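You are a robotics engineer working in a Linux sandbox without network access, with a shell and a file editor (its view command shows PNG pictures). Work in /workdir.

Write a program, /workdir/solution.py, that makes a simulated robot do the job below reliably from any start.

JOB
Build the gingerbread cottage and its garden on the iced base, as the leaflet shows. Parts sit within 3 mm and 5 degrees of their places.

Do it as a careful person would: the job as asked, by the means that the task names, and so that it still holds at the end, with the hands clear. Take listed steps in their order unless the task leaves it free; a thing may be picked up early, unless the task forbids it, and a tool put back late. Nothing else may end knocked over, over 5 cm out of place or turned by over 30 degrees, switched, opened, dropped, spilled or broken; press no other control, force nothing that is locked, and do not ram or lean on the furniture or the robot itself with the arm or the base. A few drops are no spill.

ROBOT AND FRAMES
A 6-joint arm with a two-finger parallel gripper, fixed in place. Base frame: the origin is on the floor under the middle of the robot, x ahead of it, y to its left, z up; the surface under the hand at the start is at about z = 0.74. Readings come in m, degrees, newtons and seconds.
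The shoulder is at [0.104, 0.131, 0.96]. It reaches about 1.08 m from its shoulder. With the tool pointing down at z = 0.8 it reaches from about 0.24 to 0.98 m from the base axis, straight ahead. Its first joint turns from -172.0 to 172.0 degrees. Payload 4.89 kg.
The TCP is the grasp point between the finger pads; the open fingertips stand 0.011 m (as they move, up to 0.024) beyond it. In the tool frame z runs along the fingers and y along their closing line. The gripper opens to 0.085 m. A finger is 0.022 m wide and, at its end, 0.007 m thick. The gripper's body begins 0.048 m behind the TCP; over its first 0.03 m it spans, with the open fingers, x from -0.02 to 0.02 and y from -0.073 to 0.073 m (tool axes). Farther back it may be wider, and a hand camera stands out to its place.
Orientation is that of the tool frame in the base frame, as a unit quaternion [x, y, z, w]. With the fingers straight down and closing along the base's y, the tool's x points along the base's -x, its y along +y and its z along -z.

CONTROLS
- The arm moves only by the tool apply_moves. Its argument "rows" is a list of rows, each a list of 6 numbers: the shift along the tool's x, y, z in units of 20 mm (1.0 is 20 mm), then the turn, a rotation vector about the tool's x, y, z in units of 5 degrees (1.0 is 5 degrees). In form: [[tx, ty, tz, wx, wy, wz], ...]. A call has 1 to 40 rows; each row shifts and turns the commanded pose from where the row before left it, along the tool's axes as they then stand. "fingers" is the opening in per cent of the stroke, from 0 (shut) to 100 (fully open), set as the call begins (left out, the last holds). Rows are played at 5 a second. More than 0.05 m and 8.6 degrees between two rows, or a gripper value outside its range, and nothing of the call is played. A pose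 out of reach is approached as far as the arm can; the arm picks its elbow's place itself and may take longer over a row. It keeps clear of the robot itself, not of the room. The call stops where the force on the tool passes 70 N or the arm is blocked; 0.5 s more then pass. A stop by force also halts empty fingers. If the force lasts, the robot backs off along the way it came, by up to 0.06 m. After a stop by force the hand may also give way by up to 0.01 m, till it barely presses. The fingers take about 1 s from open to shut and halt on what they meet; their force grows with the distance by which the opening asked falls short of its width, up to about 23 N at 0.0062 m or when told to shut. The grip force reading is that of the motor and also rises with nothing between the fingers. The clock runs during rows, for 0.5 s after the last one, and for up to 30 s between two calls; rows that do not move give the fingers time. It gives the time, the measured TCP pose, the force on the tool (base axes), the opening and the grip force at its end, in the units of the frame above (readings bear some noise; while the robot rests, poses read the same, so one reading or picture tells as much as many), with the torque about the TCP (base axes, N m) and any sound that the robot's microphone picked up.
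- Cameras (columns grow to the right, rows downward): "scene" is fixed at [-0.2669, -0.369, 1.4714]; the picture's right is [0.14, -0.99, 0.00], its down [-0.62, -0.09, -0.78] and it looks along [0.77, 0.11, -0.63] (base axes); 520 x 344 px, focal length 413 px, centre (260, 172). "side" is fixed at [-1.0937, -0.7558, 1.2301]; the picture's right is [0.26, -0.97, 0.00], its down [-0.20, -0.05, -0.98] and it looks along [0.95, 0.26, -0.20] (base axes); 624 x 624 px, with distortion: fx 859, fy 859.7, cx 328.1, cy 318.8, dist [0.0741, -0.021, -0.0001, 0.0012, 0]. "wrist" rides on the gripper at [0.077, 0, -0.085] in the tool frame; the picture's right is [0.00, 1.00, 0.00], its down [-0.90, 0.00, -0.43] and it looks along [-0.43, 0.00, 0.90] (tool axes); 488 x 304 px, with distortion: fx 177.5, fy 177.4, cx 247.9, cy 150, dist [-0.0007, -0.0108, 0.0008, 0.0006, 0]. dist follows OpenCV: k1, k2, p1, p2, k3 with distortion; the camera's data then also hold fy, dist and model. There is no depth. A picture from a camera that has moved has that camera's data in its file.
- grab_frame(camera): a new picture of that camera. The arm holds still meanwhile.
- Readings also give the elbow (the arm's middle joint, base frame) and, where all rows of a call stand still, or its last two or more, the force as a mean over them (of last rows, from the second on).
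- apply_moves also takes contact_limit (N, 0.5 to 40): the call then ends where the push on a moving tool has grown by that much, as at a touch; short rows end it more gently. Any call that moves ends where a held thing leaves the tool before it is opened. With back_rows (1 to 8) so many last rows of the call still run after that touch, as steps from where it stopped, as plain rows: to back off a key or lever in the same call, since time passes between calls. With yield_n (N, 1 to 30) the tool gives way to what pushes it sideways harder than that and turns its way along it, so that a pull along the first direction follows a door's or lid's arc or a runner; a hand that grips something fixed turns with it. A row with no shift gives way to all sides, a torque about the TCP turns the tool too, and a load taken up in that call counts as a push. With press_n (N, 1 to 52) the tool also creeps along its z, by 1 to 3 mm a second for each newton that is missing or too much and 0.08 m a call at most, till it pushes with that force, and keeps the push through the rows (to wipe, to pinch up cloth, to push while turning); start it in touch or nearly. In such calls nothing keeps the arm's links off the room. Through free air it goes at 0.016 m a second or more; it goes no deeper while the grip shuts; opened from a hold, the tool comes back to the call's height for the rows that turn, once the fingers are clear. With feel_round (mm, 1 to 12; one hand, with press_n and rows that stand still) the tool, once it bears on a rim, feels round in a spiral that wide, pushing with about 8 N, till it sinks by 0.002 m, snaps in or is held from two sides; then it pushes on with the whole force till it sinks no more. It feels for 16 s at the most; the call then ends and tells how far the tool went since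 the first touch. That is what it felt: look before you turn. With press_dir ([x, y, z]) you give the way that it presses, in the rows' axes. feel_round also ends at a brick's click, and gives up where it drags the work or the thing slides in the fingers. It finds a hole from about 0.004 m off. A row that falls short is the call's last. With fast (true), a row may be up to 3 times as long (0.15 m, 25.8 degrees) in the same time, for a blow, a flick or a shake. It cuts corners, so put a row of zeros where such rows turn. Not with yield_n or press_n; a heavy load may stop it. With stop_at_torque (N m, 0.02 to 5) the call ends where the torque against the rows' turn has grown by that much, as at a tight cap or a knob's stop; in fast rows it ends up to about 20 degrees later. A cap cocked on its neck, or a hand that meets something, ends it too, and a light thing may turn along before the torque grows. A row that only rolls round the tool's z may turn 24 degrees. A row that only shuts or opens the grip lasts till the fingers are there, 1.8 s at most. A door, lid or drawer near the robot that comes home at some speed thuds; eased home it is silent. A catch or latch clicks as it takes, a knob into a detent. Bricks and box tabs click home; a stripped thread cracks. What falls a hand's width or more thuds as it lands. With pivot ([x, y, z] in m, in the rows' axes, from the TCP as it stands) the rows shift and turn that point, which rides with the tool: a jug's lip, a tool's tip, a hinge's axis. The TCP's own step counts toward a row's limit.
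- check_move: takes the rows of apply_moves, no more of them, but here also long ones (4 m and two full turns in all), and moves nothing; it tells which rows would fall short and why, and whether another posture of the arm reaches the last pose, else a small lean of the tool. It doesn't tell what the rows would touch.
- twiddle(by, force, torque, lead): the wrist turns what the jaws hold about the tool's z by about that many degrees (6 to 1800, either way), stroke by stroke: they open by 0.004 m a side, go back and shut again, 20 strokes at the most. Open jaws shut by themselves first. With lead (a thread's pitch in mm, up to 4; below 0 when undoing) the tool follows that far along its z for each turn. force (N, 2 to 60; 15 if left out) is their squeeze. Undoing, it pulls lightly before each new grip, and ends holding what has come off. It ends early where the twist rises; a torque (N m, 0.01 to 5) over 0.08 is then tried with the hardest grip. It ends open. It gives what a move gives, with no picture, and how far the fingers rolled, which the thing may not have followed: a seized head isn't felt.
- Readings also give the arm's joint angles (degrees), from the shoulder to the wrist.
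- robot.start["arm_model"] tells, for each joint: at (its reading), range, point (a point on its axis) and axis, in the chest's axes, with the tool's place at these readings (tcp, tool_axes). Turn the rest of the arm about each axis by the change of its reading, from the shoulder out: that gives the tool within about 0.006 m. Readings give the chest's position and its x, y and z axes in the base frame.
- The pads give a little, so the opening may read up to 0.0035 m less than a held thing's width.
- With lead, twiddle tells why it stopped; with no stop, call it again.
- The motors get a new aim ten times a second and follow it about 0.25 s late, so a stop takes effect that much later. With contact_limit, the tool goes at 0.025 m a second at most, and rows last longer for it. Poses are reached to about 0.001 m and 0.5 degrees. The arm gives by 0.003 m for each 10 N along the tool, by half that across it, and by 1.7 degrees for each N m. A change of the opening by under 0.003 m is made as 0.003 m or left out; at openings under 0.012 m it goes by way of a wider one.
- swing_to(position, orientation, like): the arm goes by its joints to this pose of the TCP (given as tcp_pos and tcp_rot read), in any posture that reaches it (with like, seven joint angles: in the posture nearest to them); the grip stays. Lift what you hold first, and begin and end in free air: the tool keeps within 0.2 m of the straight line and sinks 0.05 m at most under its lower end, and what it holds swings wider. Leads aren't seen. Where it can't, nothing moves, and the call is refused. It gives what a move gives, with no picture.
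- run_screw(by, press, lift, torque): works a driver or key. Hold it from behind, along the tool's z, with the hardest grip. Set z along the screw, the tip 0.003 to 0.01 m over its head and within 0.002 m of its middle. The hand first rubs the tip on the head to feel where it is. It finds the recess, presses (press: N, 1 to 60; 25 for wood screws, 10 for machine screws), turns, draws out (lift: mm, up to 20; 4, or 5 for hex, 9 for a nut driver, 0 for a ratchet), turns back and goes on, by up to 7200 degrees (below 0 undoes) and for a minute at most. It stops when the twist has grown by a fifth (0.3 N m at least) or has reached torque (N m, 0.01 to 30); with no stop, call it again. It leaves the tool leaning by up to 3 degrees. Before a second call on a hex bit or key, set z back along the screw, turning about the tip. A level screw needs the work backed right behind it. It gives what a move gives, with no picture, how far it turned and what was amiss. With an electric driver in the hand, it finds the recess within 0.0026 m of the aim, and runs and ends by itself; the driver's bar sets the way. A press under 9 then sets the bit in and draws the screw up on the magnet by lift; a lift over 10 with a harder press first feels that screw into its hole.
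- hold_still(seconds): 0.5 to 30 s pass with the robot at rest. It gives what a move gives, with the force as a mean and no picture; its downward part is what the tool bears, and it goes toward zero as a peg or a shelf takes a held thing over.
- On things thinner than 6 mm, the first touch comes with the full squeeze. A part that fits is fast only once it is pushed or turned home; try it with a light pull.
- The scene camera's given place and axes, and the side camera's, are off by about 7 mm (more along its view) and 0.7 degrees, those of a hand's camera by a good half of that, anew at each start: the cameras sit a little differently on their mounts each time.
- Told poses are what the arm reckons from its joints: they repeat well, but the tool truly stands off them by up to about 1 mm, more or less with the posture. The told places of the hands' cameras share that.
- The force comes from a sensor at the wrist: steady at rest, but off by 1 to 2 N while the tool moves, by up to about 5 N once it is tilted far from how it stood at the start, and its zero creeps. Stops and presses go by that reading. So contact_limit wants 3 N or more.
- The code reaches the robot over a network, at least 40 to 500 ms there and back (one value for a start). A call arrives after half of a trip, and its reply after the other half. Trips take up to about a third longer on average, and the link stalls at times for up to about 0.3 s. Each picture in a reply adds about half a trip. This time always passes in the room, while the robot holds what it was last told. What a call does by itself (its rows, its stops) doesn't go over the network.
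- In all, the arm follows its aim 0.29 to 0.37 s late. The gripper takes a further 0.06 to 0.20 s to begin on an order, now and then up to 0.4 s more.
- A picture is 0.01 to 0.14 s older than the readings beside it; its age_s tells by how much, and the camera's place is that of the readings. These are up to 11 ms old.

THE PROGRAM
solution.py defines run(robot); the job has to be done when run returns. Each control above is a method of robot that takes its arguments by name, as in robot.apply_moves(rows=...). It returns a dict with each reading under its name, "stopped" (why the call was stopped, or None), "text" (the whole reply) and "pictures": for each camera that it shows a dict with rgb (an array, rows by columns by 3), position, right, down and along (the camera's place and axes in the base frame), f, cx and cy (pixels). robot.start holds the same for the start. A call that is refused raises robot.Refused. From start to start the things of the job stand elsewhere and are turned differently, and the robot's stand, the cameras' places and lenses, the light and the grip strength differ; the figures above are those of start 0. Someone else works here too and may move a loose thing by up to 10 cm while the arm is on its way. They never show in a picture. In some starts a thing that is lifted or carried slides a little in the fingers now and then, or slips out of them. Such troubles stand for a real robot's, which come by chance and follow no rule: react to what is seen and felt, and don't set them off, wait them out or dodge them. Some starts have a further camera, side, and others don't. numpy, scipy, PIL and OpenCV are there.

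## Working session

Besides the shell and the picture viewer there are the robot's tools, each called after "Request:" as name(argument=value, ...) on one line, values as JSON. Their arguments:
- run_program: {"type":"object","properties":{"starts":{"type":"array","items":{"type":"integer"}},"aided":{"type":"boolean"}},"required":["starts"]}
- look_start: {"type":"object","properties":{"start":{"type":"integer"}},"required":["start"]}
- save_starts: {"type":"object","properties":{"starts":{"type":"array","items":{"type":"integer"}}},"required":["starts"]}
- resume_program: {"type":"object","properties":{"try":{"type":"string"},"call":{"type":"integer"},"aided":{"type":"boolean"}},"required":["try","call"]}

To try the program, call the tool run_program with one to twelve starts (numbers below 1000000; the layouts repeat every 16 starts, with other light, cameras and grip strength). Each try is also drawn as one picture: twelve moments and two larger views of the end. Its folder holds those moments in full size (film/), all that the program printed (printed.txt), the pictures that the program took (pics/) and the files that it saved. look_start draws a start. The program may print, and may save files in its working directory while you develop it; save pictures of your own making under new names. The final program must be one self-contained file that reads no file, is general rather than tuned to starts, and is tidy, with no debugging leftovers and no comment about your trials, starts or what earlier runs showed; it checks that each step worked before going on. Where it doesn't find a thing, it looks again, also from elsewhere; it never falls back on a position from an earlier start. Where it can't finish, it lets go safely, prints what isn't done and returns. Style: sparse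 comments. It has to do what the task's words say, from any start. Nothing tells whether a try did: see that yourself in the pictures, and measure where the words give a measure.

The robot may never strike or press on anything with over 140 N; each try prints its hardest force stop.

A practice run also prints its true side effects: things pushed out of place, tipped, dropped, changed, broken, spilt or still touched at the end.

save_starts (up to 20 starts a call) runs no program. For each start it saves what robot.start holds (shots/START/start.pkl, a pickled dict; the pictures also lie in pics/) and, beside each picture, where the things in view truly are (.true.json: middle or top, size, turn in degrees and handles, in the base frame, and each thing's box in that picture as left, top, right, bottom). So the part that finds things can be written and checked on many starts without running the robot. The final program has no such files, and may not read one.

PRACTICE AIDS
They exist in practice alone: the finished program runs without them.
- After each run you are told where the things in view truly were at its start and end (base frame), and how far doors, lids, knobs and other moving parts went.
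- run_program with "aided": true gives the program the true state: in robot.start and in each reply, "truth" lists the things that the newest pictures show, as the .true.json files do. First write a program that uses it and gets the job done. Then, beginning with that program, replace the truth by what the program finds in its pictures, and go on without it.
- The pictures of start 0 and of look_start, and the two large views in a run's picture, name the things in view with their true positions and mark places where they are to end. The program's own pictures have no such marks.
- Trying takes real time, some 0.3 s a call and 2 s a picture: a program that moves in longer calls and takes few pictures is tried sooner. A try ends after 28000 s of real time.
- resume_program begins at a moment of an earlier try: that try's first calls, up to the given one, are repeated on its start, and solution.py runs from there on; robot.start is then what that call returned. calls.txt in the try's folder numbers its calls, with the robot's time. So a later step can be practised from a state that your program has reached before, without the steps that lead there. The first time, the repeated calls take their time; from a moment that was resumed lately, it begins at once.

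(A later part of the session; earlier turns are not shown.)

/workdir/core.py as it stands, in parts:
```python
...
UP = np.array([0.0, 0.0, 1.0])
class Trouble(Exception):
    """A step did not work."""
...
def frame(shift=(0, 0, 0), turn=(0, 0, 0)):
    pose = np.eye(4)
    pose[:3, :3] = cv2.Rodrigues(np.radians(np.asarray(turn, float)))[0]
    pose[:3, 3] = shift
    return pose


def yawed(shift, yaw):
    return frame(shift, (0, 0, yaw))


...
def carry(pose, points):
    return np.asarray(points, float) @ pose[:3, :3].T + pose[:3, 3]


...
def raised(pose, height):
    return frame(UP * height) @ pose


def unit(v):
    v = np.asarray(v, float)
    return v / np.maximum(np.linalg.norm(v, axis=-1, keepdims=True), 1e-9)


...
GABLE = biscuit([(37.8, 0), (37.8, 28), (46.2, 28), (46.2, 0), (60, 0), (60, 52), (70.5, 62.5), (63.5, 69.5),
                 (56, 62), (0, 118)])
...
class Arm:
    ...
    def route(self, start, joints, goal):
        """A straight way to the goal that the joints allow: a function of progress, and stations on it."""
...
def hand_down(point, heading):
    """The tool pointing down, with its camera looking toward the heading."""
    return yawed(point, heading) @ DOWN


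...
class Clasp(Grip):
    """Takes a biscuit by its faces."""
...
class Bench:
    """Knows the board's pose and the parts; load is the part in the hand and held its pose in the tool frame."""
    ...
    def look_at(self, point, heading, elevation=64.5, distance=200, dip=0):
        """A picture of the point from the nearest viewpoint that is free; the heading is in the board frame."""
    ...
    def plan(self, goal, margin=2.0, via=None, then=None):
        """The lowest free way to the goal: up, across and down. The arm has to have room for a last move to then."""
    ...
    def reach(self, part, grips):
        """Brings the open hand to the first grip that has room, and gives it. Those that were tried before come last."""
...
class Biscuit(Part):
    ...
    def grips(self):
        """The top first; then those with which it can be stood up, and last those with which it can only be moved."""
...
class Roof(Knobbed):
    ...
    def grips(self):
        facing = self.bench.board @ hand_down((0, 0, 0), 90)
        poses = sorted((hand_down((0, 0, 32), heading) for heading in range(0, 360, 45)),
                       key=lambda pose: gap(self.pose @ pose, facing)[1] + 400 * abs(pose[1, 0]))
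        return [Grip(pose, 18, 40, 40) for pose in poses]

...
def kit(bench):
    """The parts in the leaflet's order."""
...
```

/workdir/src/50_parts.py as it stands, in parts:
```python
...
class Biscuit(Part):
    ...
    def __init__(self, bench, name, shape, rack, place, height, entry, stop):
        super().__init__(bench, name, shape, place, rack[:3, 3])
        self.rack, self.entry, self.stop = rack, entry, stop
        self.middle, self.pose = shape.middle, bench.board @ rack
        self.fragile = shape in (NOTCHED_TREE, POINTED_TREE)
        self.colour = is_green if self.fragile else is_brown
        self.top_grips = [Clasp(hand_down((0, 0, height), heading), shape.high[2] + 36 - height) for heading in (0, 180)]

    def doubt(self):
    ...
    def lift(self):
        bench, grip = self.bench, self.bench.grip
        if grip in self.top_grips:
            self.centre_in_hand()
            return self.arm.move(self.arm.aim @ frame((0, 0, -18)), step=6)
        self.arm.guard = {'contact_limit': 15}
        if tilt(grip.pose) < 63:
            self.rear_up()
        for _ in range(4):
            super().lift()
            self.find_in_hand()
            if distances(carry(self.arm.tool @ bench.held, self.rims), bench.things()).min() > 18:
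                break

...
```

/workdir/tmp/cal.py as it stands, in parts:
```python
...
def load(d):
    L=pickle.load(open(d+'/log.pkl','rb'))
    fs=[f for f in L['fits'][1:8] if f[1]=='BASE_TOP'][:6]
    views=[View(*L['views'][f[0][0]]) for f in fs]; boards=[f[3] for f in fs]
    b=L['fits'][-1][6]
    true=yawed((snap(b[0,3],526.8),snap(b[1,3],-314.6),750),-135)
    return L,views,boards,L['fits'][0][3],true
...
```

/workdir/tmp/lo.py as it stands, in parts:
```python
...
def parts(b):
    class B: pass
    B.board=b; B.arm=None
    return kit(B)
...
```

View /workdir/runs/058_start303/film.png

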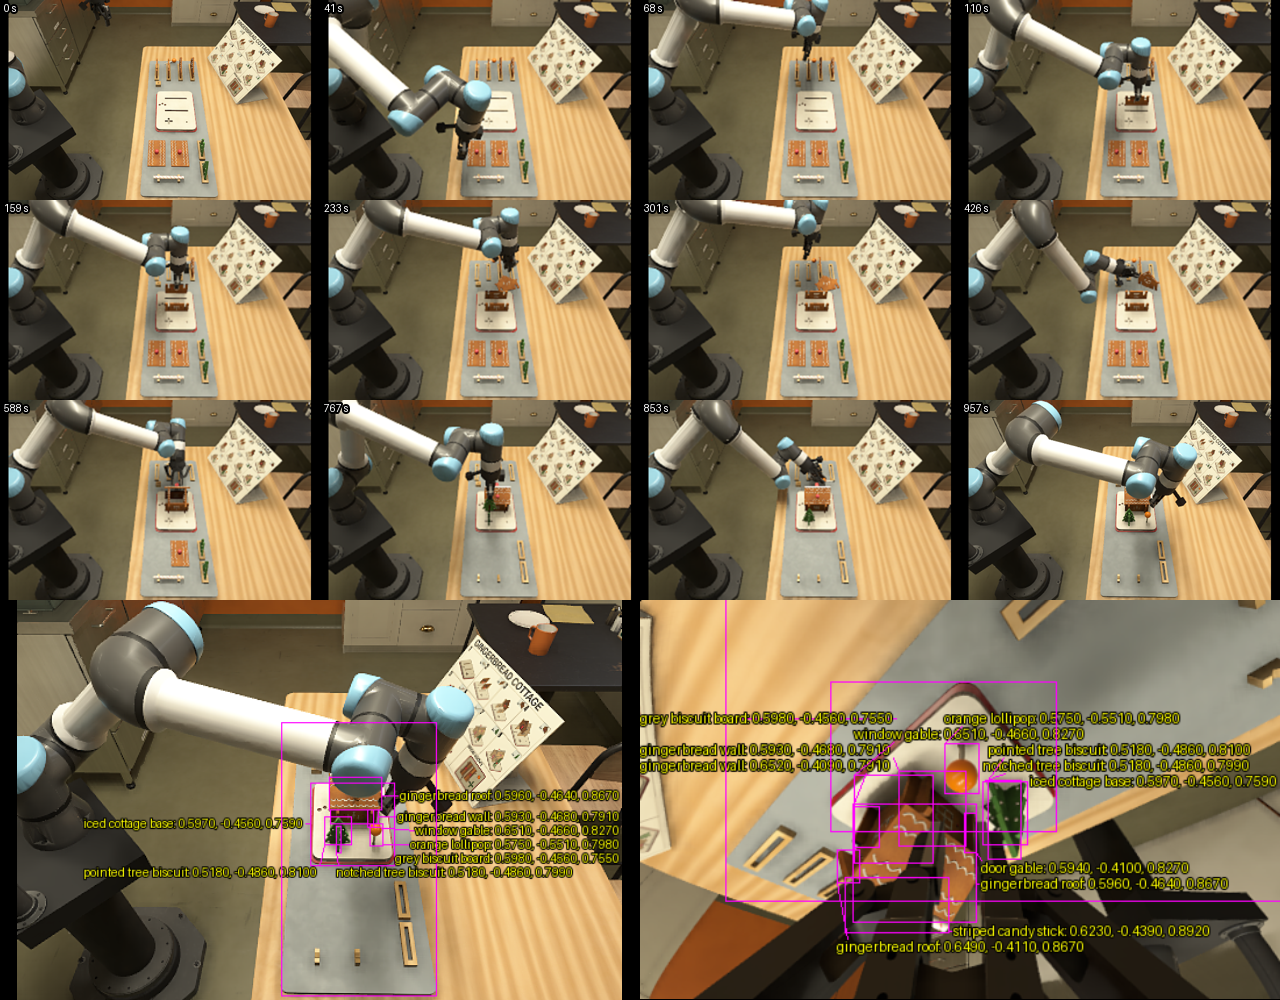

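```bash
cd /workdir && ls runs/058_start303/pics | grep png | sed -n 20,60p | tr '\n' ' '; sed -n 75,135p runs/058_start303/calls.txt | tr '\n' ';'; for d in runs/058_*; do echo; echo -n "$d "; wc -l < $d/calls.txt; done | tr '\n' ' '; cat runs/051_start10*/printed.txt runs/051_start11*/printed.txt | sort | uniq -c
```

```text
045_wrist.png 048_wrist.png 050_wrist.png 053_wrist.png 055_wrist.png 058_wrist.png 062_wrist.png 073_wrist.png 086_wrist.png 088_wrist.png 092_wrist.png 103_wrist.png 116_wrist.png 119_wrist.png 121_wrist.png 128_wrist.png 130_wrist.png 133_wrist.png 140_wrist.png 142_wrist.png 145_wrist.png 148_wrist.png 150_wrist.png 152_wrist.png 154_wrist.png 157_wrist.png 159_wrist.png 161_wrist.png 163_wrist.png 166_wrist.png 168_wrist.png 170_wrist.png 172_wrist.png 175_wrist.png 177_wrist.png 179_wrist.png 181_wrist.png 183_wrist.png 186_wrist.png 188_wrist.png 190_wrist.png 75 147.7 s apply_moves;76 150.0 s apply_moves;77 151.9 s apply_moves;78 158.8 s apply_moves;79 161.3 s apply_moves;80 162.8 s apply_moves;81 163.2 s grab_frame;82 165.5 s apply_moves;83 167.4 s apply_moves;84 169.4 s apply_moves;85 171.3 s apply_moves;86 172.8 s apply_moves;87 175.9 s apply_moves;88 177.6 s apply_moves;89 179.3 s apply_moves;90 181.6 s apply_moves;91 184.2 s apply_moves;92 184.5 s grab_frame;93 188.4 s apply_moves;94 188.7 s grab_frame;95 193.0 s apply_moves;96 193.4 s grab_frame;97 195.1 s apply_moves;98 197.4 s apply_moves;99 198.9 s apply_moves;100 201.2 s apply_moves;101 203.7 s apply_moves;102 204.0 s grab_frame;103 208.2 s apply_moves;104 208.5 s grab_frame;105 217.9 s apply_moves;106 218.2 s grab_frame;107 223.0 s apply_moves;108 225.2 s apply_moves;109 226.9 s apply_moves;110 229.2 s apply_moves;111 233.0 s apply_moves;112 233.3 s grab_frame;113 238.1 s apply_moves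;114 238.4 s grab_frame;115 241.0 s apply_moves;116 244.6 s apply_moves;117 244.9 s grab_frame;118 247.2 s apply_moves;119 247.5 s grab_frame;120 251.1 s apply_moves;121 251.4 s grab_frame;122 255.1 s apply_moves;123 255.5 s grab_frame;124 258.8 s apply_moves;125 259.1 s grab_frame;126 268.6 s apply_moves;127 269.0 s grab_frame;128 271.1 s apply_moves;129 271.4 s grab_frame;130 277.0 s apply_moves;131 277.3 s grab_frame;132 280.3 s apply_moves;133 280.7 s grab_frame;134 284.1 s apply_moves;135 284.4 s grab_frame; runs/058_start300 302  runs/058_start301 317  runs/058_start302 346  runs/058_start303 414  runs/058_start304 318  runs/058_start305 338  runs/058_start306 318  runs/058_start307 294  runs/058_start308 337  runs/058_start309 321  runs/058_start310 336  runs/058_start311 284      12 The cottage and its garden are built.
      1 door gable: it is no longer there
      1 door gable: it slipped out of the fingers
      1 window gable: it slipped out of the fingers
```

```bash
cd /workdir && python3 - <<'EOF'
from PIL import Image,ImageDraw
import glob
fs=sorted(glob.glob('runs/058_start303/pics/*_wrist.png'))
fs=[f for f in fs if 70<=int(f.split('/')[-1][:3])<=163]
print(len(fs))
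W=4
im=Image.new('RGB',(488*W,304*((len(fs)+W-1)//W)))
for i,f in enumerate(fs):
    p=Image.open(f).convert('RGB'); ImageDraw.Draw(p).text((5,5),f.split('/')[-1],fill='yellow'); im.paste(p,(488*(i%W),304*(i//W)))
im.save('tmp/s303.png')
EOF
```

```text
22
```

View /workdir/tmp/s303.png

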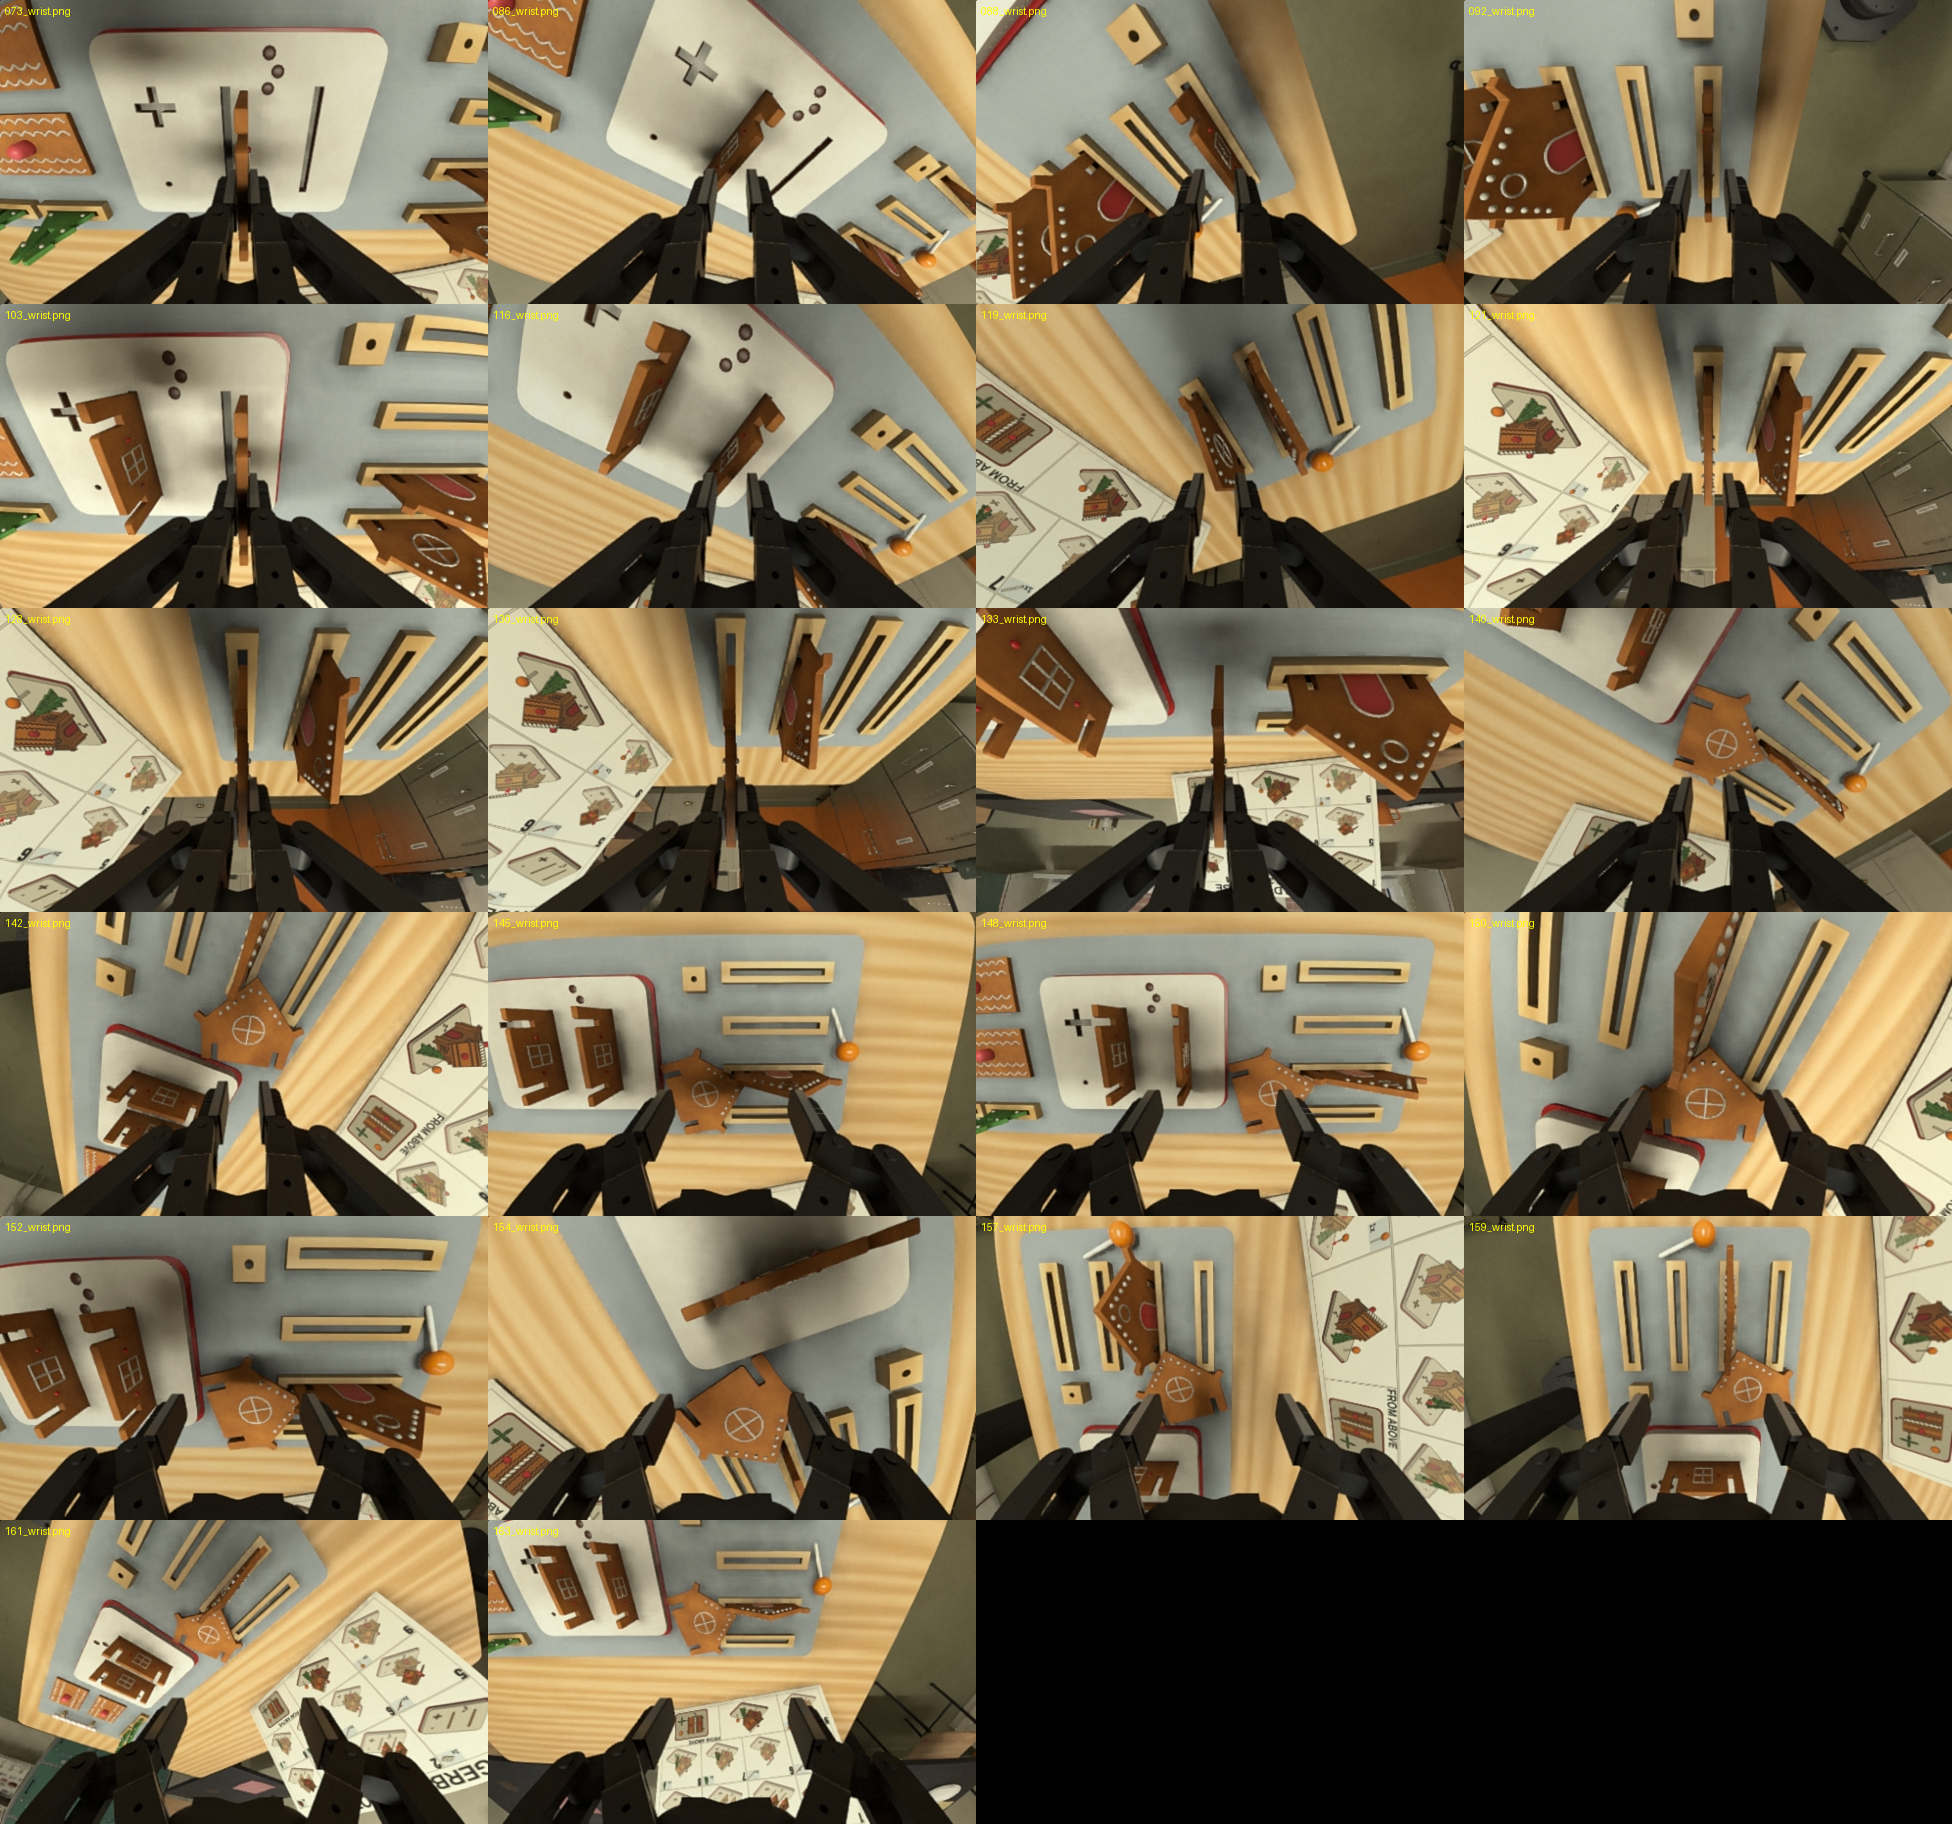

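```bash
cd /workdir && ls tmp/*.py | tr '\n' ' '; echo; ls shots | tr '\n' ' '; echo; python3 - <<'EOF'
import json,numpy as np
for n in (116,119,121,128,130,133,140):
    j=json.load(open('runs/058_start303/pics/%03d_wrist.json'%n)); print(n,{k:j[k] for k in ('position','along','right')})
EOF
grep -h "  grip " runs/05[4567]_start*/printed.txt | grep Clasp | awk '{print $5,$6,$7}' | sort | uniq -c
```

```text
tmp/armov.py tmp/block.py tmp/block2.py tmp/block3.py tmp/both.py tmp/bystick.py tmp/cal.py tmp/cal0.py tmp/cal1.py tmp/cal2.py tmp/cal3.py tmp/cal4.py tmp/cal5.py tmp/calls.py tmp/clr.py tmp/cov1.py tmp/cover.py tmp/d54.py tmp/d58.py tmp/d59.py tmp/dent.py tmp/dent2.py tmp/drop.py tmp/ev.py tmp/ev2.py tmp/evt.py tmp/evt2.py tmp/exp1.py tmp/exp10.py tmp/exp2.py tmp/exp3.py tmp/exp4.py tmp/exp5.py tmp/exp6.py tmp/exp7.py tmp/exp8.py tmp/exp9.py tmp/faces.py tmp/faces2.py tmp/fits.py tmp/foot.py tmp/fore.py tmp/fore2.py tmp/geo.py tmp/heldroof.py tmp/imp.py tmp/inhand.py tmp/inhand2.py tmp/inhand3.py tmp/inhand4.py tmp/inhand_data.py tmp/jaw.py tmp/lay.py tmp/leaf.py tmp/lg.py tmp/lo.py tmp/lodge.py tmp/lol.py tmp/lol2.py tmp/masks.py tmp/mont.py tmp/pipe1.py tmp/plant.py tmp/push.py tmp/rect.py tmp/rel.py tmp/replan.py tmp/reput.py tmp/resume9.py tmp/roof1.py tmp/roof2.py tmp/rooftest.py tmp/roofv.py tmp/roofy.py tmp/scale.py tmp/slips.py tmp/slips2.py tmp/solution_051.py tmp/solution_058.py tmp/sq.py tmp/st1.py tmp/st2.py tmp/st3.py tmp/st4.py tmp/st5.py tmp/st6.py tmp/startcheck.py tmp/state.py tmp/strip.py tmp/t1.py tmp/t_check.py tmp/tilt.py tmp/tip.py tmp/told.py tmp/told2.py tmp/topple.py tmp/tr.py tmp/track1.py tmp/track2.py tmp/why.py tmp/zoom.py 
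0 1 10 11 12 13 14 15 2 200 201 202 203 204 205 206 207 208 209 210 211 212 213 214 215 217 233 249 3 4 5 6 65 7 8 9 
116 {'position': [0.5697, -0.3934, 0.934], 'along': [0.4955, -0.0874, -0.8642], 'right': [0.1747, 0.9846, 0.0006]}
119 {'position': [0.7945, -0.3454, 0.9751], 'along': [0.4816, 0.1277, -0.867], 'right': [-0.2604, 0.9655, -0.0025]}
121 {'position': [0.7832, -0.4286, 0.9141], 'along': [0.5767, 0.5909, -0.5642], 'right': [-0.7136, 0.7006, 0.0044]}
128 {'position': [0.7956, -0.416, 0.9129], 'along': [0.5735, 0.5938, -0.5644], 'right': [-0.7133, 0.7008, 0.0127]}
130 {'position': [0.7955, -0.416, 0.9429], 'along': [0.5735, 0.5939, -0.5643], 'right': [-0.7132, 0.7008, 0.0128]}
133 {'position': [0.6756, -0.2769, 0.8874], 'along': [0.6371, -0.6414, -0.4273], 'right': [0.7132, 0.7008, 0.0114]}
140 {'position': [0.6835, -0.3646, 0.9786], 'along': [0.4928, -0.0834, -0.8662], 'right': [0.1696, 0.9855, 0.0015]}
     75 [0.0, 0.0, 102.0]
     37 [0.0, 0.0, 107.5]
     75 [0.0, 0.0, 66.0]
      1 [0.0, 0.0, 70.0]
     37 [0.0, 0.0, 72.0]
      1 [23.5, 0.0, 99.7]
```

Request:
save_starts(starts=[303,319,335,351,367,383,399,415,314,330,346,362,308,324,340,356,302,318,309,325])

```text
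shots/303: start.pkl, pics/000_scene.true.json, pics/000_wrist.true.json, pics/000_side.true.json
shots/319: start.pkl, pics/000_scene.true.json, pics/000_wrist.true.json, pics/000_side.true.json
shots/335: start.pkl, pics/000_scene.true.json, pics/000_wrist.true.json, pics/000_side.true.json
shots/351: start.pkl, pics/000_scene.true.json, pics/000_wrist.true.json, pics/000_side.true.json
shots/367: start.pkl, pics/000_scene.true.json, pics/000_wrist.true.json, pics/000_side.true.json
shots/383: start.pkl, pics/000_scene.true.json, pics/000_wrist.true.json, pics/000_side.true.json
shots/399: start.pkl, pics/000_scene.true.json, pics/000_wrist.true.json, pics/000_side.true.json
shots/415: start.pkl, pics/000_scene.true.json, pics/000_wrist.true.json, pics/000_side.true.json
shots/314: start.pkl, pics/000_scene.true.json, pics/000_wrist.true.json, pics/000_side.true.json
shots/330: start.pkl, pics/000_scene.true.json, pics/000_wrist.true.json, pics/000_side.true.json
shots/346: start.pkl, pics/000_scene.true.json, pics/000_wrist.true.json, pics/000_side.true.json
shots/362: start.pkl, pics/000_scene.true.json, pics/000_wrist.true.json, pics/000_side.true.json
shots/308: start.pkl, pics/000_scene.true.json, pics/000_wrist.true.json, pics/000_side.true.json
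shots/324: start.pkl, pics/000_scene.true.json, pics/000_wrist.true.json, pics/000_side.true.json
shots/340: start.pkl, pics/000_scene.true.json, pics/000_wrist.true.json, pics/000_side.true.json
shots/356: start.pkl, pics/000_scene.true.json, pics/000_wrist.true.json, pics/000_side.true.json
shots/302: start.pkl, pics/000_scene.true.json, pics/000_wrist.true.json, pics/000_side.true.json
shots/318: start.pkl, pics/000_scene.true.json, pics/000_wrist.true.json, pics/000_side.true.json
shots/309: start.pkl, pics/000_scene.true.json, pics/000_wrist.true.json, pics/000_side.true.json
shots/325: start.pkl, pics/000_scene.true.json, pics/000_wrist.true.json, pics/000_side.true.json
```

```bash
cd /workdir && cat > tmp/reachall.py <<'EOF'
import sys,glob,pickle,json,numpy as np
sys.path.insert(0,'/workdir'); sys.path.insert(0,'/workdir/tmp')
from core import *
np.set_printoptions(linewidth=200,suppress=True,precision=1)
BASES={}
for l in open('tmp/r051.txt').read().split('\n')+open('tmp/r058.txt').read().split('\n'):
    v=l.split()
    if v: BASES[int(v[0])%16]=np.array(v[-3:-1],float)
class R:
    class Refused(Exception): pass
    def __init__(s,n): s.start=pickle.load(open('shots/%d/start.pkl'%n,'rb'))
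def bench_for(n):
    b=Bench(R(n)); b.board=yawed((*BASES[n%16],750),-135); b.parts=kit(b)
    arm=b.arm
    def move(*goals,step=0):
        for g in goals:
            f=arm.route(arm.tool,arm.joints,g)
            if f is None: raise Trouble('reach')
            arm.tool=arm.aim=g; arm.joints=f[2][-1][1]
    arm.move=move; arm.fingers=lambda o,rows=2: setattr(arm,'opening',o)
    b.look=lambda: None
    spot=BASES[n%16]
    arm.move(hand_down((*(spot-40*unit(spot)),1030),np.degrees(np.arctan2(spot[1],spot[0]))))
    return b
if __name__=='__main__':
  print(sorted(BASES))
  for n in sorted(map(int,sys.argv[1:] or [d.split('/')[1] for d in glob.glob('shots/*')]),key=lambda n:(n%16,n)):
    if n%16 not in BASES: continue
    b=bench_for(n); arm=b.arm; row=[]
    for p in b.parts:
        if isinstance(p,Biscuit):
            b.look_at(carry(p.pose,p.middle),150,60,135+p.middle[2])
            g=b.reach(p,p.grips()); top=g in p.top_grips
            j=arm.route(arm.tool,arm.joints,p.pose@g.pose)[2][-1][1]
            row.append('%s%d/%d/%d'%('' if top else '**',arm.joints[3],j[3],j[0]))
            p.pose=b.board@p.place
    print(n%16,n,'sh',arm.points[1],row)
EOF
python3 tmp/reachall.py
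```

```text
[0, 1, 2, 3, 4, 5, 6, 7, 8, 9, 10, 11, 12, 13, 14, 15]
0 0 sh [104.2 130.8 960.1] ['92/93/-18', '102/103/-15', '64/67/-23', '78/81/-21', '90/92/-66', '84/86/-74']
0 208 sh [189.8  47.  959.8] ['92/93/-18', '102/103/-15', '64/67/-23', '78/81/-21', '90/92/-66', '84/86/-74']
1 1 sh [143.  110.  960.2] ['99/100/-33', '110/111/-31', '69/72/-35', '83/86/-34', '71/74/-75', '60/62/-82']
1 65 sh [190.5 -44.6 960.1] ['99/100/-33', '110/111/-31', '69/72/-35', '83/86/-34', '71/74/-75', '60/62/-82']
1 209 sh [171.9  80.8 960. ] ['99/100/-33', '110/111/-31', '69/72/-35', '83/86/-34', '71/74/-75', '60/62/-82']
2 2 sh [120.3 124.3 959.8] ['86/87/-14', '96/97/-11', '56/60/-19', '71/74/-17', '92/94/-62', '87/89/-70']
2 210 sh [100.5 131.9 960.1] ['86/87/-14', '96/97/-11', '56/60/-19', '71/74/-17', '92/94/-62', '87/89/-70']
3 3 sh [180.   67.8 960.1] ['86/87/-14', '96/97/-11', '56/60/-19', '71/74/-17', '92/94/-62', '87/89/-70']
3 211 sh [175.4  75.7 959.9] ['86/87/-14', '96/97/-11', '56/60/-19', '71/74/-17', '92/94/-62', '87/89/-70']
4 4 sh [119.9 124.4 960.2] ['78/79/-16', '89/90/-14', '43/47/-21', '61/64/-19', '81/84/-61', '77/79/-68']
4 212 sh [196.9 -17.2 960. ] ['78/79/-16', '89/90/-14', '43/47/-21', '61/64/-19', '81/84/-61', '77/79/-68']
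4 308 sh [ 89.6 134.9 960.1] ['78/79/-16', '89/90/-14', '43/47/-21', '61/64/-19', '81/84/-61', '77/79/-68']
4 324 sh [162.1  93.  959.9] ['78/79/-16', '89/90/-14', '43/47/-21', '61/64/-19', '81/84/-61', '77/79/-68']
4 340 sh [ 79.5 136.7 960.2] ['78/79/-16', '89/90/-14', '43/47/-21', '61/64/-19', '81/84/-61', '77/79/-68']
4 356 sh [195.1  28.1 960.1] ['78/79/-16', '89/90/-14', '43/47/-21', '61/64/-19', '81/84/-61', '77/79/-68']
5 5 sh [155.5  99.4 960. ] ['81/82/-25', '93/94/-23', '44/48/-29', '63/67/-27', '66/69/-67', '58/60/-74']
5 213 sh [102.8 131.3 960. ] ['81/82/-25', '93/94/-23', '44/48/-29', '63/67/-27', '66/69/-67', '58/60/-74']
5 309 sh [144.1 109.6 960. ] ['81/82/-25', '93/94/-23', '44/49/-29', '63/67/-27', '66/69/-67', '58/60/-74']
5 325 sh [181.   66.3 960.2] ['81/82/-25', '93/94/-23', '44/48/-29', '63/67/-27', '66/69/-67', '58/60/-74']
6 6 sh [197.7 -10.4 960. ] ['90/91/-24', '101/102/-22', '59/62/-28', '74/77/-26', '78/80/-68', '70/72/-75']
6 214 sh [ 99.5 132.4 960. ] ['90/91/-24', '101/102/-22', '59/62/-28', '74/77/-26', '78/80/-68', '70/72/-75']
7 7 sh [139.8 112.6 960.1] ['99/101/-16', '108/110/-13', '74/77/-21', '86/89/-19', '99/102/-68', '93/95/-76']
7 215 sh [196.5  19.5 960. ] ['99/101/-16', '108/110/-13', '74/77/-21', '86/89/-19', '99/102/-68', '93/95/-76']
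8 8 sh [155.1 100.  959.9] ['94/96/-28', '105/107/-26', '64/68/-31', '79/82/-30', '75/77/-72', '65/67/-79']
8 200 sh [192.8  37.5 960. ] ['94/96/-28', '105/107/-26', '64/68/-31', '79/82/-30', '75/77/-72', '65/67/-79']
9 9 sh [196.7  17.8 960. ] ['84/86/-20', '95/97/-17', '52/55/-24', '68/71/-22', '80/82/-65', '74/76/-72']
9 201 sh [196.4  19.4 960. ] ['84/85/-20', '95/96/-17', '52/55/-24', '68/71/-22', '80/82/-65', '74/76/-72']
9 217 sh [196.7  18.6 959.8] ['84/86/-20', '95/97/-17', '52/55/-24', '68/71/-22', '80/82/-65', '74/76/-72']
9 233 sh [ 74.8 137.1 960. ] ['84/86/-20', '95/97/-17', '52/55/-24', '68/71/-22', '80/82/-65', '74/76/-72']
9 249 sh [151.5 103.3 960. ] ['84/86/-20', '95/97/-17', '52/55/-24', '68/71/-22', '80/82/-65', '74/76/-72']
10 10 sh [180.3  67.9 960. ] ['75/77/-22', '87/89/-19', '36/40/-25', '57/60/-24', '69/71/-63', '62/64/-70']
10 202 sh [194.6  30.5 959.9] ['75/77/-22', '87/89/-19', '36/41/-25', '57/60/-24', '69/71/-63', '62/64/-70']
10 314 sh [161.7  93.2 959.9] ['75/77/-22', '87/89/-19', '36/40/-25', '57/60/-24', '69/71/-63', '62/64/-70']
10 330 sh [132.3 117.4 960. ] ['75/77/-22', '87/89/-19', '36/40/-25', '57/60/-24', '69/71/-63', '62/64/-70']
10 346 sh [ 71.3 137.6 960.2] ['75/77/-22', '87/89/-19', '36/40/-25', '57/60/-24', '69/71/-63', '62/64/-70']
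10 362 sh [ 83.8 135.9 960.1] ['75/77/-22', '87/89/-19', '36/41/-25', '57/60/-24', '69/71/-63', '62/64/-70']
11 11 sh [194.9  29.1 960. ] ['84/86/-20', '95/97/-17', '52/55/-24', '68/71/-22', '80/82/-65', '74/76/-72']
11 203 sh [197.8  -6.8 960. ] ['84/86/-20', '95/97/-17', '52/55/-24', '68/71/-22', '80/82/-65', '74/76/-72']
12 12 sh [160.2  94.8 959.9] ['102/104/-27', '113/114/-24', '75/78/-30', '88/91/-29', '85/87/-74', '76/78/-81']
12 204 sh [170.2  83.2 960.3] ['102/104/-27', '113/114/-24', '75/78/-30', '88/91/-29', '85/87/-74', '76/78/-81']
13 13 sh [171.2  81.5 959.9] ['105/106/-20', '114/116/-17', '80/83/-25', '92/95/-23', '97/99/-72', '90/92/-80']
13 205 sh [135.2 115.5 960. ] ['105/106/-20', '114/116/-17', '80/83/-25', '92/95/-23', '97/99/-72', '90/92/-80']
14 14 sh [196.3  21.9 960.1] ['81/82/-25', '93/94/-23', '45/49/-29', '63/67/-27', '66/69/-67', '58/60/-74']
14 206 sh [180.   67.9 960.2] ['81/82/-25', '93/94/-23', '45/49/-29', '63/67/-27', '67/69/-67', '58/60/-74']
14 302 sh [166.3  88.  959.9] ['81/82/-25', '93/94/-23', '44/49/-29', '63/67/-27', '66/69/-67', '58/60/-74']
14 318 sh [145.  108.8 960.1] ['81/82/-25', '93/94/-23', '44/49/-29', '63/67/-27', '66/69/-67', '58/60/-74']
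15 15 sh [167.8  86.  960. ] ['71/73/-27', '85/86/-25', '**51/51/-39', '51/54/-28', '53/56/-66', '43/45/-72']
15 207 sh [191.5  41.4 959.9] ['71/73/-27', '84/86/-25', '**51/51/-39', '51/54/-28', '53/56/-66', '43/45/-72']
15 303 sh [ 88.7 135.  960. ] ['71/73/-27', '84/86/-25', '**51/51/-39', '51/54/-28', '53/56/-66', '43/45/-72']
15 319 sh [197.8  -7.9 960.1] ['71/73/-27', '85/86/-25', '**51/51/-39', '51/54/-28', '53/56/-66', '43/45/-72']
15 335 sh [197.7  -6.2 959.9] ['71/73/-27', '84/86/-25', '**51/51/-39', '51/54/-28', '53/56/-66', '43/45/-72']
15 351 sh [123.8 122.4 959.8] ['71/73/-27', '84/86/-25', '**51/51/-39', '51/54/-28', '53/56/-66', '43/45/-72']
15 367 sh [132.6 117.4 959.9] ['71/73/-27', '84/86/-25', '**51/51/-39', '51/54/-28', '53/56/-66', '43/45/-72']
15 383 sh [175.8  75.2 960.1] ['71/73/-27', '85/86/-25', '**51/51/-39', '51/54/-28', '53/56/-66', '43/45/-72']
15 399 sh [180.5  67.1 959.9] ['71/73/-27', '85/86/-25', '**51/51/-39', '51/54/-28', '53/56/-66', '43/45/-72']
15 415 sh [196.8 -17.7 959.8] ['71/73/-27', '84/86/-25', '**51/51/-39', '51/54/-28', '53/56/-66', '43/45/-72']
```

```bash
cd /workdir && grep -l "23.5, 0.0, 99.7" runs/*/printed.txt; for f in $(grep -l "23.5, 0.0, 99.7" runs/05*/printed.txt); do grep -B3 -A22 "23.5, 0.0, 99.7" $f | cut -c1-200; done; cat > tmp/r15.py <<'EOF'
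from reachall import *
b=bench_for(303); arm=b.arm; p=b.parts[2]
b.look_at(carry(p.pose,p.middle),150,60,135+p.middle[2])
for lean in (0,8,-8,12,-12,16,-16,20,-20):
  for heading in (0,180):
    g=Clasp(frame((0,0,102),(0,lean,0))@hand_down((0,0,0),heading),52)
    out=[]
    for t in (p.pose@g.pose@frame(g.lead),p.pose@g.pose,raised(p.pose@g.pose,40)):
        r=arm.route(arm.tool,arm.joints,t)
        out.append(None if r is None else round(r[2][-1][1][3]))
    print(lean,heading,out,bool(b.plan(p.pose@g.pose@frame(g.lead),then=p.pose@g.pose)))
EOF
PYTHONPATH=tmp python3 tmp/r15.py
```

```text
runs/038_start15/printed.txt
runs/041_start28/printed.txt
runs/045_start31/printed.txt
runs/046_start47/printed.txt
runs/052_start79/printed.txt
runs/057_start79/printed.txt
== confirm window gable t=183 cpu 10 call 92
  fit#21 GABLE v[30] 0.83 by [-0.4, -0.3, -0.2] [-0.2, 0.0, -0.1] at [-300.4, 109.7, -0.2] [0.5, 0.0, -0.1]
== fetch window gable t=187 cpu 10 call 94
  grip Clasp w 7 [23.5, 0.0, 99.7] [173.9, -0.0, -46.6] tilt 30
  fit#22 GABLE v[30, 31] 0.75 by [-0.1, -0.1, -0.1] [-0.2, 0.0, -0.1] at [-300.5, 109.6, -0.3] [0.3, 0.0, -0.2]
  feel left 0.00 [-0.1  0.1 -0.3]  [-0.8  0.2 -0.1] w 24.4 g 0.1
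  grasped w 6.5 g 21.7 held [29.6, -0.5, 98.4] [-173.6, -0.4, 46.6]
== rear_up window gable t=201 cpu 11 call 101
  T v32 true-est [-0.4 -1.4  1.5] tilt 0
  fit#23 GABLE v[32] 0.78 by [-0.0, -1.5, 0.1] [-0.6, 0.1, 1.4] at [-287.1, 109.7, 23.3] [0.6, -9.0, 0.4]
  fit#24 GABLE v[32] 0.73 by [-0.0, -1.9, 0.0] [-0.8, 0.1, 1.5] at [-287.1, 109.4, 23.2] [0.4, -9.0, 0.5]
  fit#25 GABLE v[32] 0.72 by [-0.0, -2.3, 0.0] [-1.1, 0.1, 1.8] at [-287.1, 109.0, 23.2] [0.1, -9.0, 0.7]
  T v33 true-est [-4.6 -1.3  8.2] tilt 0
  fit#26 GABLE v[33] 0.56 by [-0.5, 0.3, 0.3] [0.5, 0.2, 0.0] at [-286.2, 110.1, 48.4] [1.1, -11.8, 0.5]
  fit#27 GABLE v[33] 0.57 by [-0.5, 0.3, 0.3] [0.4, 0.2, 0.1] at [-286.2, 110.2, 48.5] [1.0, -11.8, 0.5]
  fit#28 GABLE v[33] 0.51 by [-0.3, 0.3, 0.2] [0.4, 0.1, 0.1] at [-286.0, 110.2, 48.5] [1.0, -11.9, 0.6]
== put window gable t=208 cpu 14 call 105
== stand_up window gable t=208 cpu 14 call 105
  rest at [-180.0, 75.0, 0.0] [-0.0, -0.0, -90.0]
  T v34 true-est [-0.2 -1.8 13.9] tilt 12
  fit#29 GABLE v[34] 0.68 by [0.4, 0.6, 0.1] [0.5, -0.2, 0.0] at [-182.1, 96.3, 32.6] [13.7, 14.7, -88.8]
  fit#30 GABLE v[34] 0.70 by [0.3, 0.4, 0.1] [0.3, -0.2, 0.0] at [-182.3, 96.4, 32.6] [13.6, 14.9, -88.8]
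  fit#31 GABLE v[34] 0.76 by [0.3, 0.9, -0.0] [0.4, -0.2, -0.4] at [-181.8, 96.4, 32.5] [13.5, 14.9, -89.2]
  feel left 0.00 [-0.1  0.2  0.2]  [-0.3 -0.2 -1. ] w 6.5 g 21.5
== confirm window gable t=226 cpu 16 call 111
  fit#32 GABLE v[35] 0.77 by [-0.5, -0.9, 1.4] [-1.0, 0.1, -0.8] at [-181.2, 71.8, -2.7] [-0.0, 0.4, -91.0]
== confirm window gable t=179 cpu 11 call 90
  fit#27 GABLE v[32] 0.80 by [-0.1, 0.3, 0.0] [-0.0, -0.0, 0.1] at [-300.1, 110.3, 0.0] [-0.0, -0.0, 0.1]
== fetch window gable t=183 cpu 11 call 92
  grip Clasp w 7 [23.5, 0.0, 99.7] [173.9, -0.0, -46.6] tilt 30
  fit#28 GABLE v[32, 33] 0.75 by [0.1, -0.3, 0.1] [-0.2, -0.0, -0.1] at [-300.0, 110.1, 0.1] [-0.2, -0.0, -0.0]
  feel left 0.00 [0.4 0.5 0.7]  [-1.  -0.1  0.5] w 24.4 g 0.0
  grasped w 6.5 g 21.2 held [28.6, -0.9, 97.4] [-173.7, 0.2, 46.1]
== rear_up window gable t=196 cpu 12 call 99
  T v34 true-est [-0.1 -1.4 -0. ] tilt 0
  fit#29 GABLE v[34] 0.84 by [0.1, 1.2, 0.1] [0.4, -0.1, -0.7] at [-300.1, 108.7, 30.8] [-0.4, -0.1, 1.3]
  fit#30 GABLE v[34] 0.86 by [0.1, 1.8, 0.1] [0.5, -0.1, -1.0] at [-300.1, 109.3, 30.8] [-0.3, -0.1, 1.0]
  fit#31 GABLE v[34] 0.73 by [0.1, 1.9, 0.1] [0.5, -0.1, -0.9] at [-300.0, 109.3, 30.8] [-0.3, -0.1, 1.1]
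== put window gable t=199 cpu 14 call 101
== stand_up window gable t=199 cpu 14 call 101
  rest at [-180.0, 75.0, 0.0] [-0.0, -0.0, -90.0]
  T v35 true-est [-0.8 -1.4  0.8] tilt 0
  fit#32 GABLE v[35] 0.93 by [0.1, 0.7, 0.1] [-0.0, -0.2, -0.7] at [-179.2, 74.7, 25.0] [-0.3, -0.2, -90.3]
  fit#33 GABLE v[35] 0.91 by [0.1, 0.5, 0.1] [-0.2, -0.2, -0.7] at [-179.5, 74.7, 25.0] [-0.5, -0.1, -90.3]
  fit#34 GABLE v[35] 0.87 by [0.1, 0.8, 0.1] [-0.2, -0.2, -1.2] at [-179.2, 74.7, 25.0] [-0.5, -0.1, -90.7]
  feel left 4.48 [-2.2 -0.3 -3.9] stop [-0.2 -1.1 -0.7] w 6.5 g 21.3
== confirm window gable t=217 cpu 16 call 107
  fit#35 GABLE v[36] 0.88 by [0.1, -0.6, -0.7] [-0.5, 0.1, -0.2] at [-180.1, 74.0, -0.2] [-0.2, 0.4, -90.1]
  fit#36 GABLE v[36, 37] 0.86 by [0.2, -0.4, -0.6] [-0.4, 0.0, -0.4] at [-179.9, 73.9, -0.1] [-0.2, 0.3, -90.3]
== fetch window gable t=225 cpu 17 call 111
  grip Clasp w 7 [0.0, 0.0, 102.0] [-180.0, 0.0, 0.0] tilt 0
  fit#37 GABLE v[36, 37, 38] 0.88 by [0.1, 0.1, 0.0] [0.1, -0.1, 0.2] at [-179.8, 73.8, -0.1] [-0.2, 0.2, -90.1]Traceback (most recent call last):
  File "/workdir/tmp/r15.py", line 1, in <module>
    from reachall import *
  File "/workdir/tmp/reachall.py", line 3, in <module>
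    from core import *
  File "/workdir/core.py", line 10, in <module>
    import cv2
ModuleNotFoundError: No module named 'cv2'
```

```bash
cd /workdir && sed -i '1i import sys; sys.path.insert(0,"/workdir/tmp")' tmp/r15.py && python3 tmp/r15.py
```

```text
0 0 [24, 30, 26] False
0 180 [24, 30, 26] False
8 0 [34, 37, 34] True
8 180 [34, 37, 34] True
-8 0 [None, 21, 14] False
-8 180 [None, 21, 14] False
12 0 [37, 40, 37] True
12 180 [38, 40, 37] True
-12 0 [None, 15, None] False
-12 180 [None, 14, None] False
16 0 [41, 42, None] True
16 180 [41, 42, 40] True
-16 0 [None, None, None] False
-16 180 [None, None, None] False
20 0 [None, None, None] False
20 180 [43, 45, 42] True
-20 0 [None, None, None] False
-20 180 [None, None, None] False
```

```bash
cd /workdir && python3 - <<'EOF'
p='src/50_parts.py'
s=open(p).read()
def rep(a,b):
    global s
    assert s.count(a)==1,a
    s=s.replace(a,b)
rep('''        self.top_grips = [Clasp(hand_down((0, 0, height), heading), shape.high[2] + 36 - height) for heading in (0, 180)]
''','''        self.top_grips = [Clasp(frame(height * UP, (0, lean, 0)) @ hand_down((0, 0, 0), heading), shape.high[2] + 36 - height)
                          for lean in ((0, 12, -12) if shape is GABLE else (0,)) for heading in (0, 180)]
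''')
rep('''            return self.arm.move(self.arm.aim @ frame((0, 0, -18)), step=6)
''','''            return self.arm.move(frame(18 * self.pose[:3, 2]) @ self.arm.aim, step=6)
''')
open(p,'w').write(s)
EOF
./build.sh; python3 tmp/reachall.py 15 303 319 10 314 4
```

```text
[0, 1, 2, 3, 4, 5, 6, 7, 8, 9, 10, 11, 12, 13, 14, 15]
4 4 sh [119.9 124.4 960.2] ['78/79/-16', '89/90/-14', '43/47/-21', '61/64/-19', '81/84/-61', '77/79/-68']
10 10 sh [180.3  67.9 960. ] ['75/77/-22', '87/89/-19', '36/40/-25', '57/60/-24', '69/71/-63', '62/64/-70']
10 314 sh [161.7  93.2 959.9] ['75/77/-22', '87/89/-19', '36/40/-25', '57/60/-24', '69/71/-63', '62/64/-70']
15 15 sh [167.8  86.  960. ] ['71/73/-27', '85/86/-25', '37/39/-33', '51/54/-28', '53/56/-66', '43/45/-72']
15 303 sh [ 88.7 135.  960. ] ['71/73/-27', '84/86/-25', '37/39/-33', '51/54/-28', '53/56/-66', '43/45/-72']
15 319 sh [197.8  -7.9 960.1] ['71/73/-27', '85/86/-25', '37/39/-33', '51/54/-28', '53/56/-66', '43/45/-72']
```

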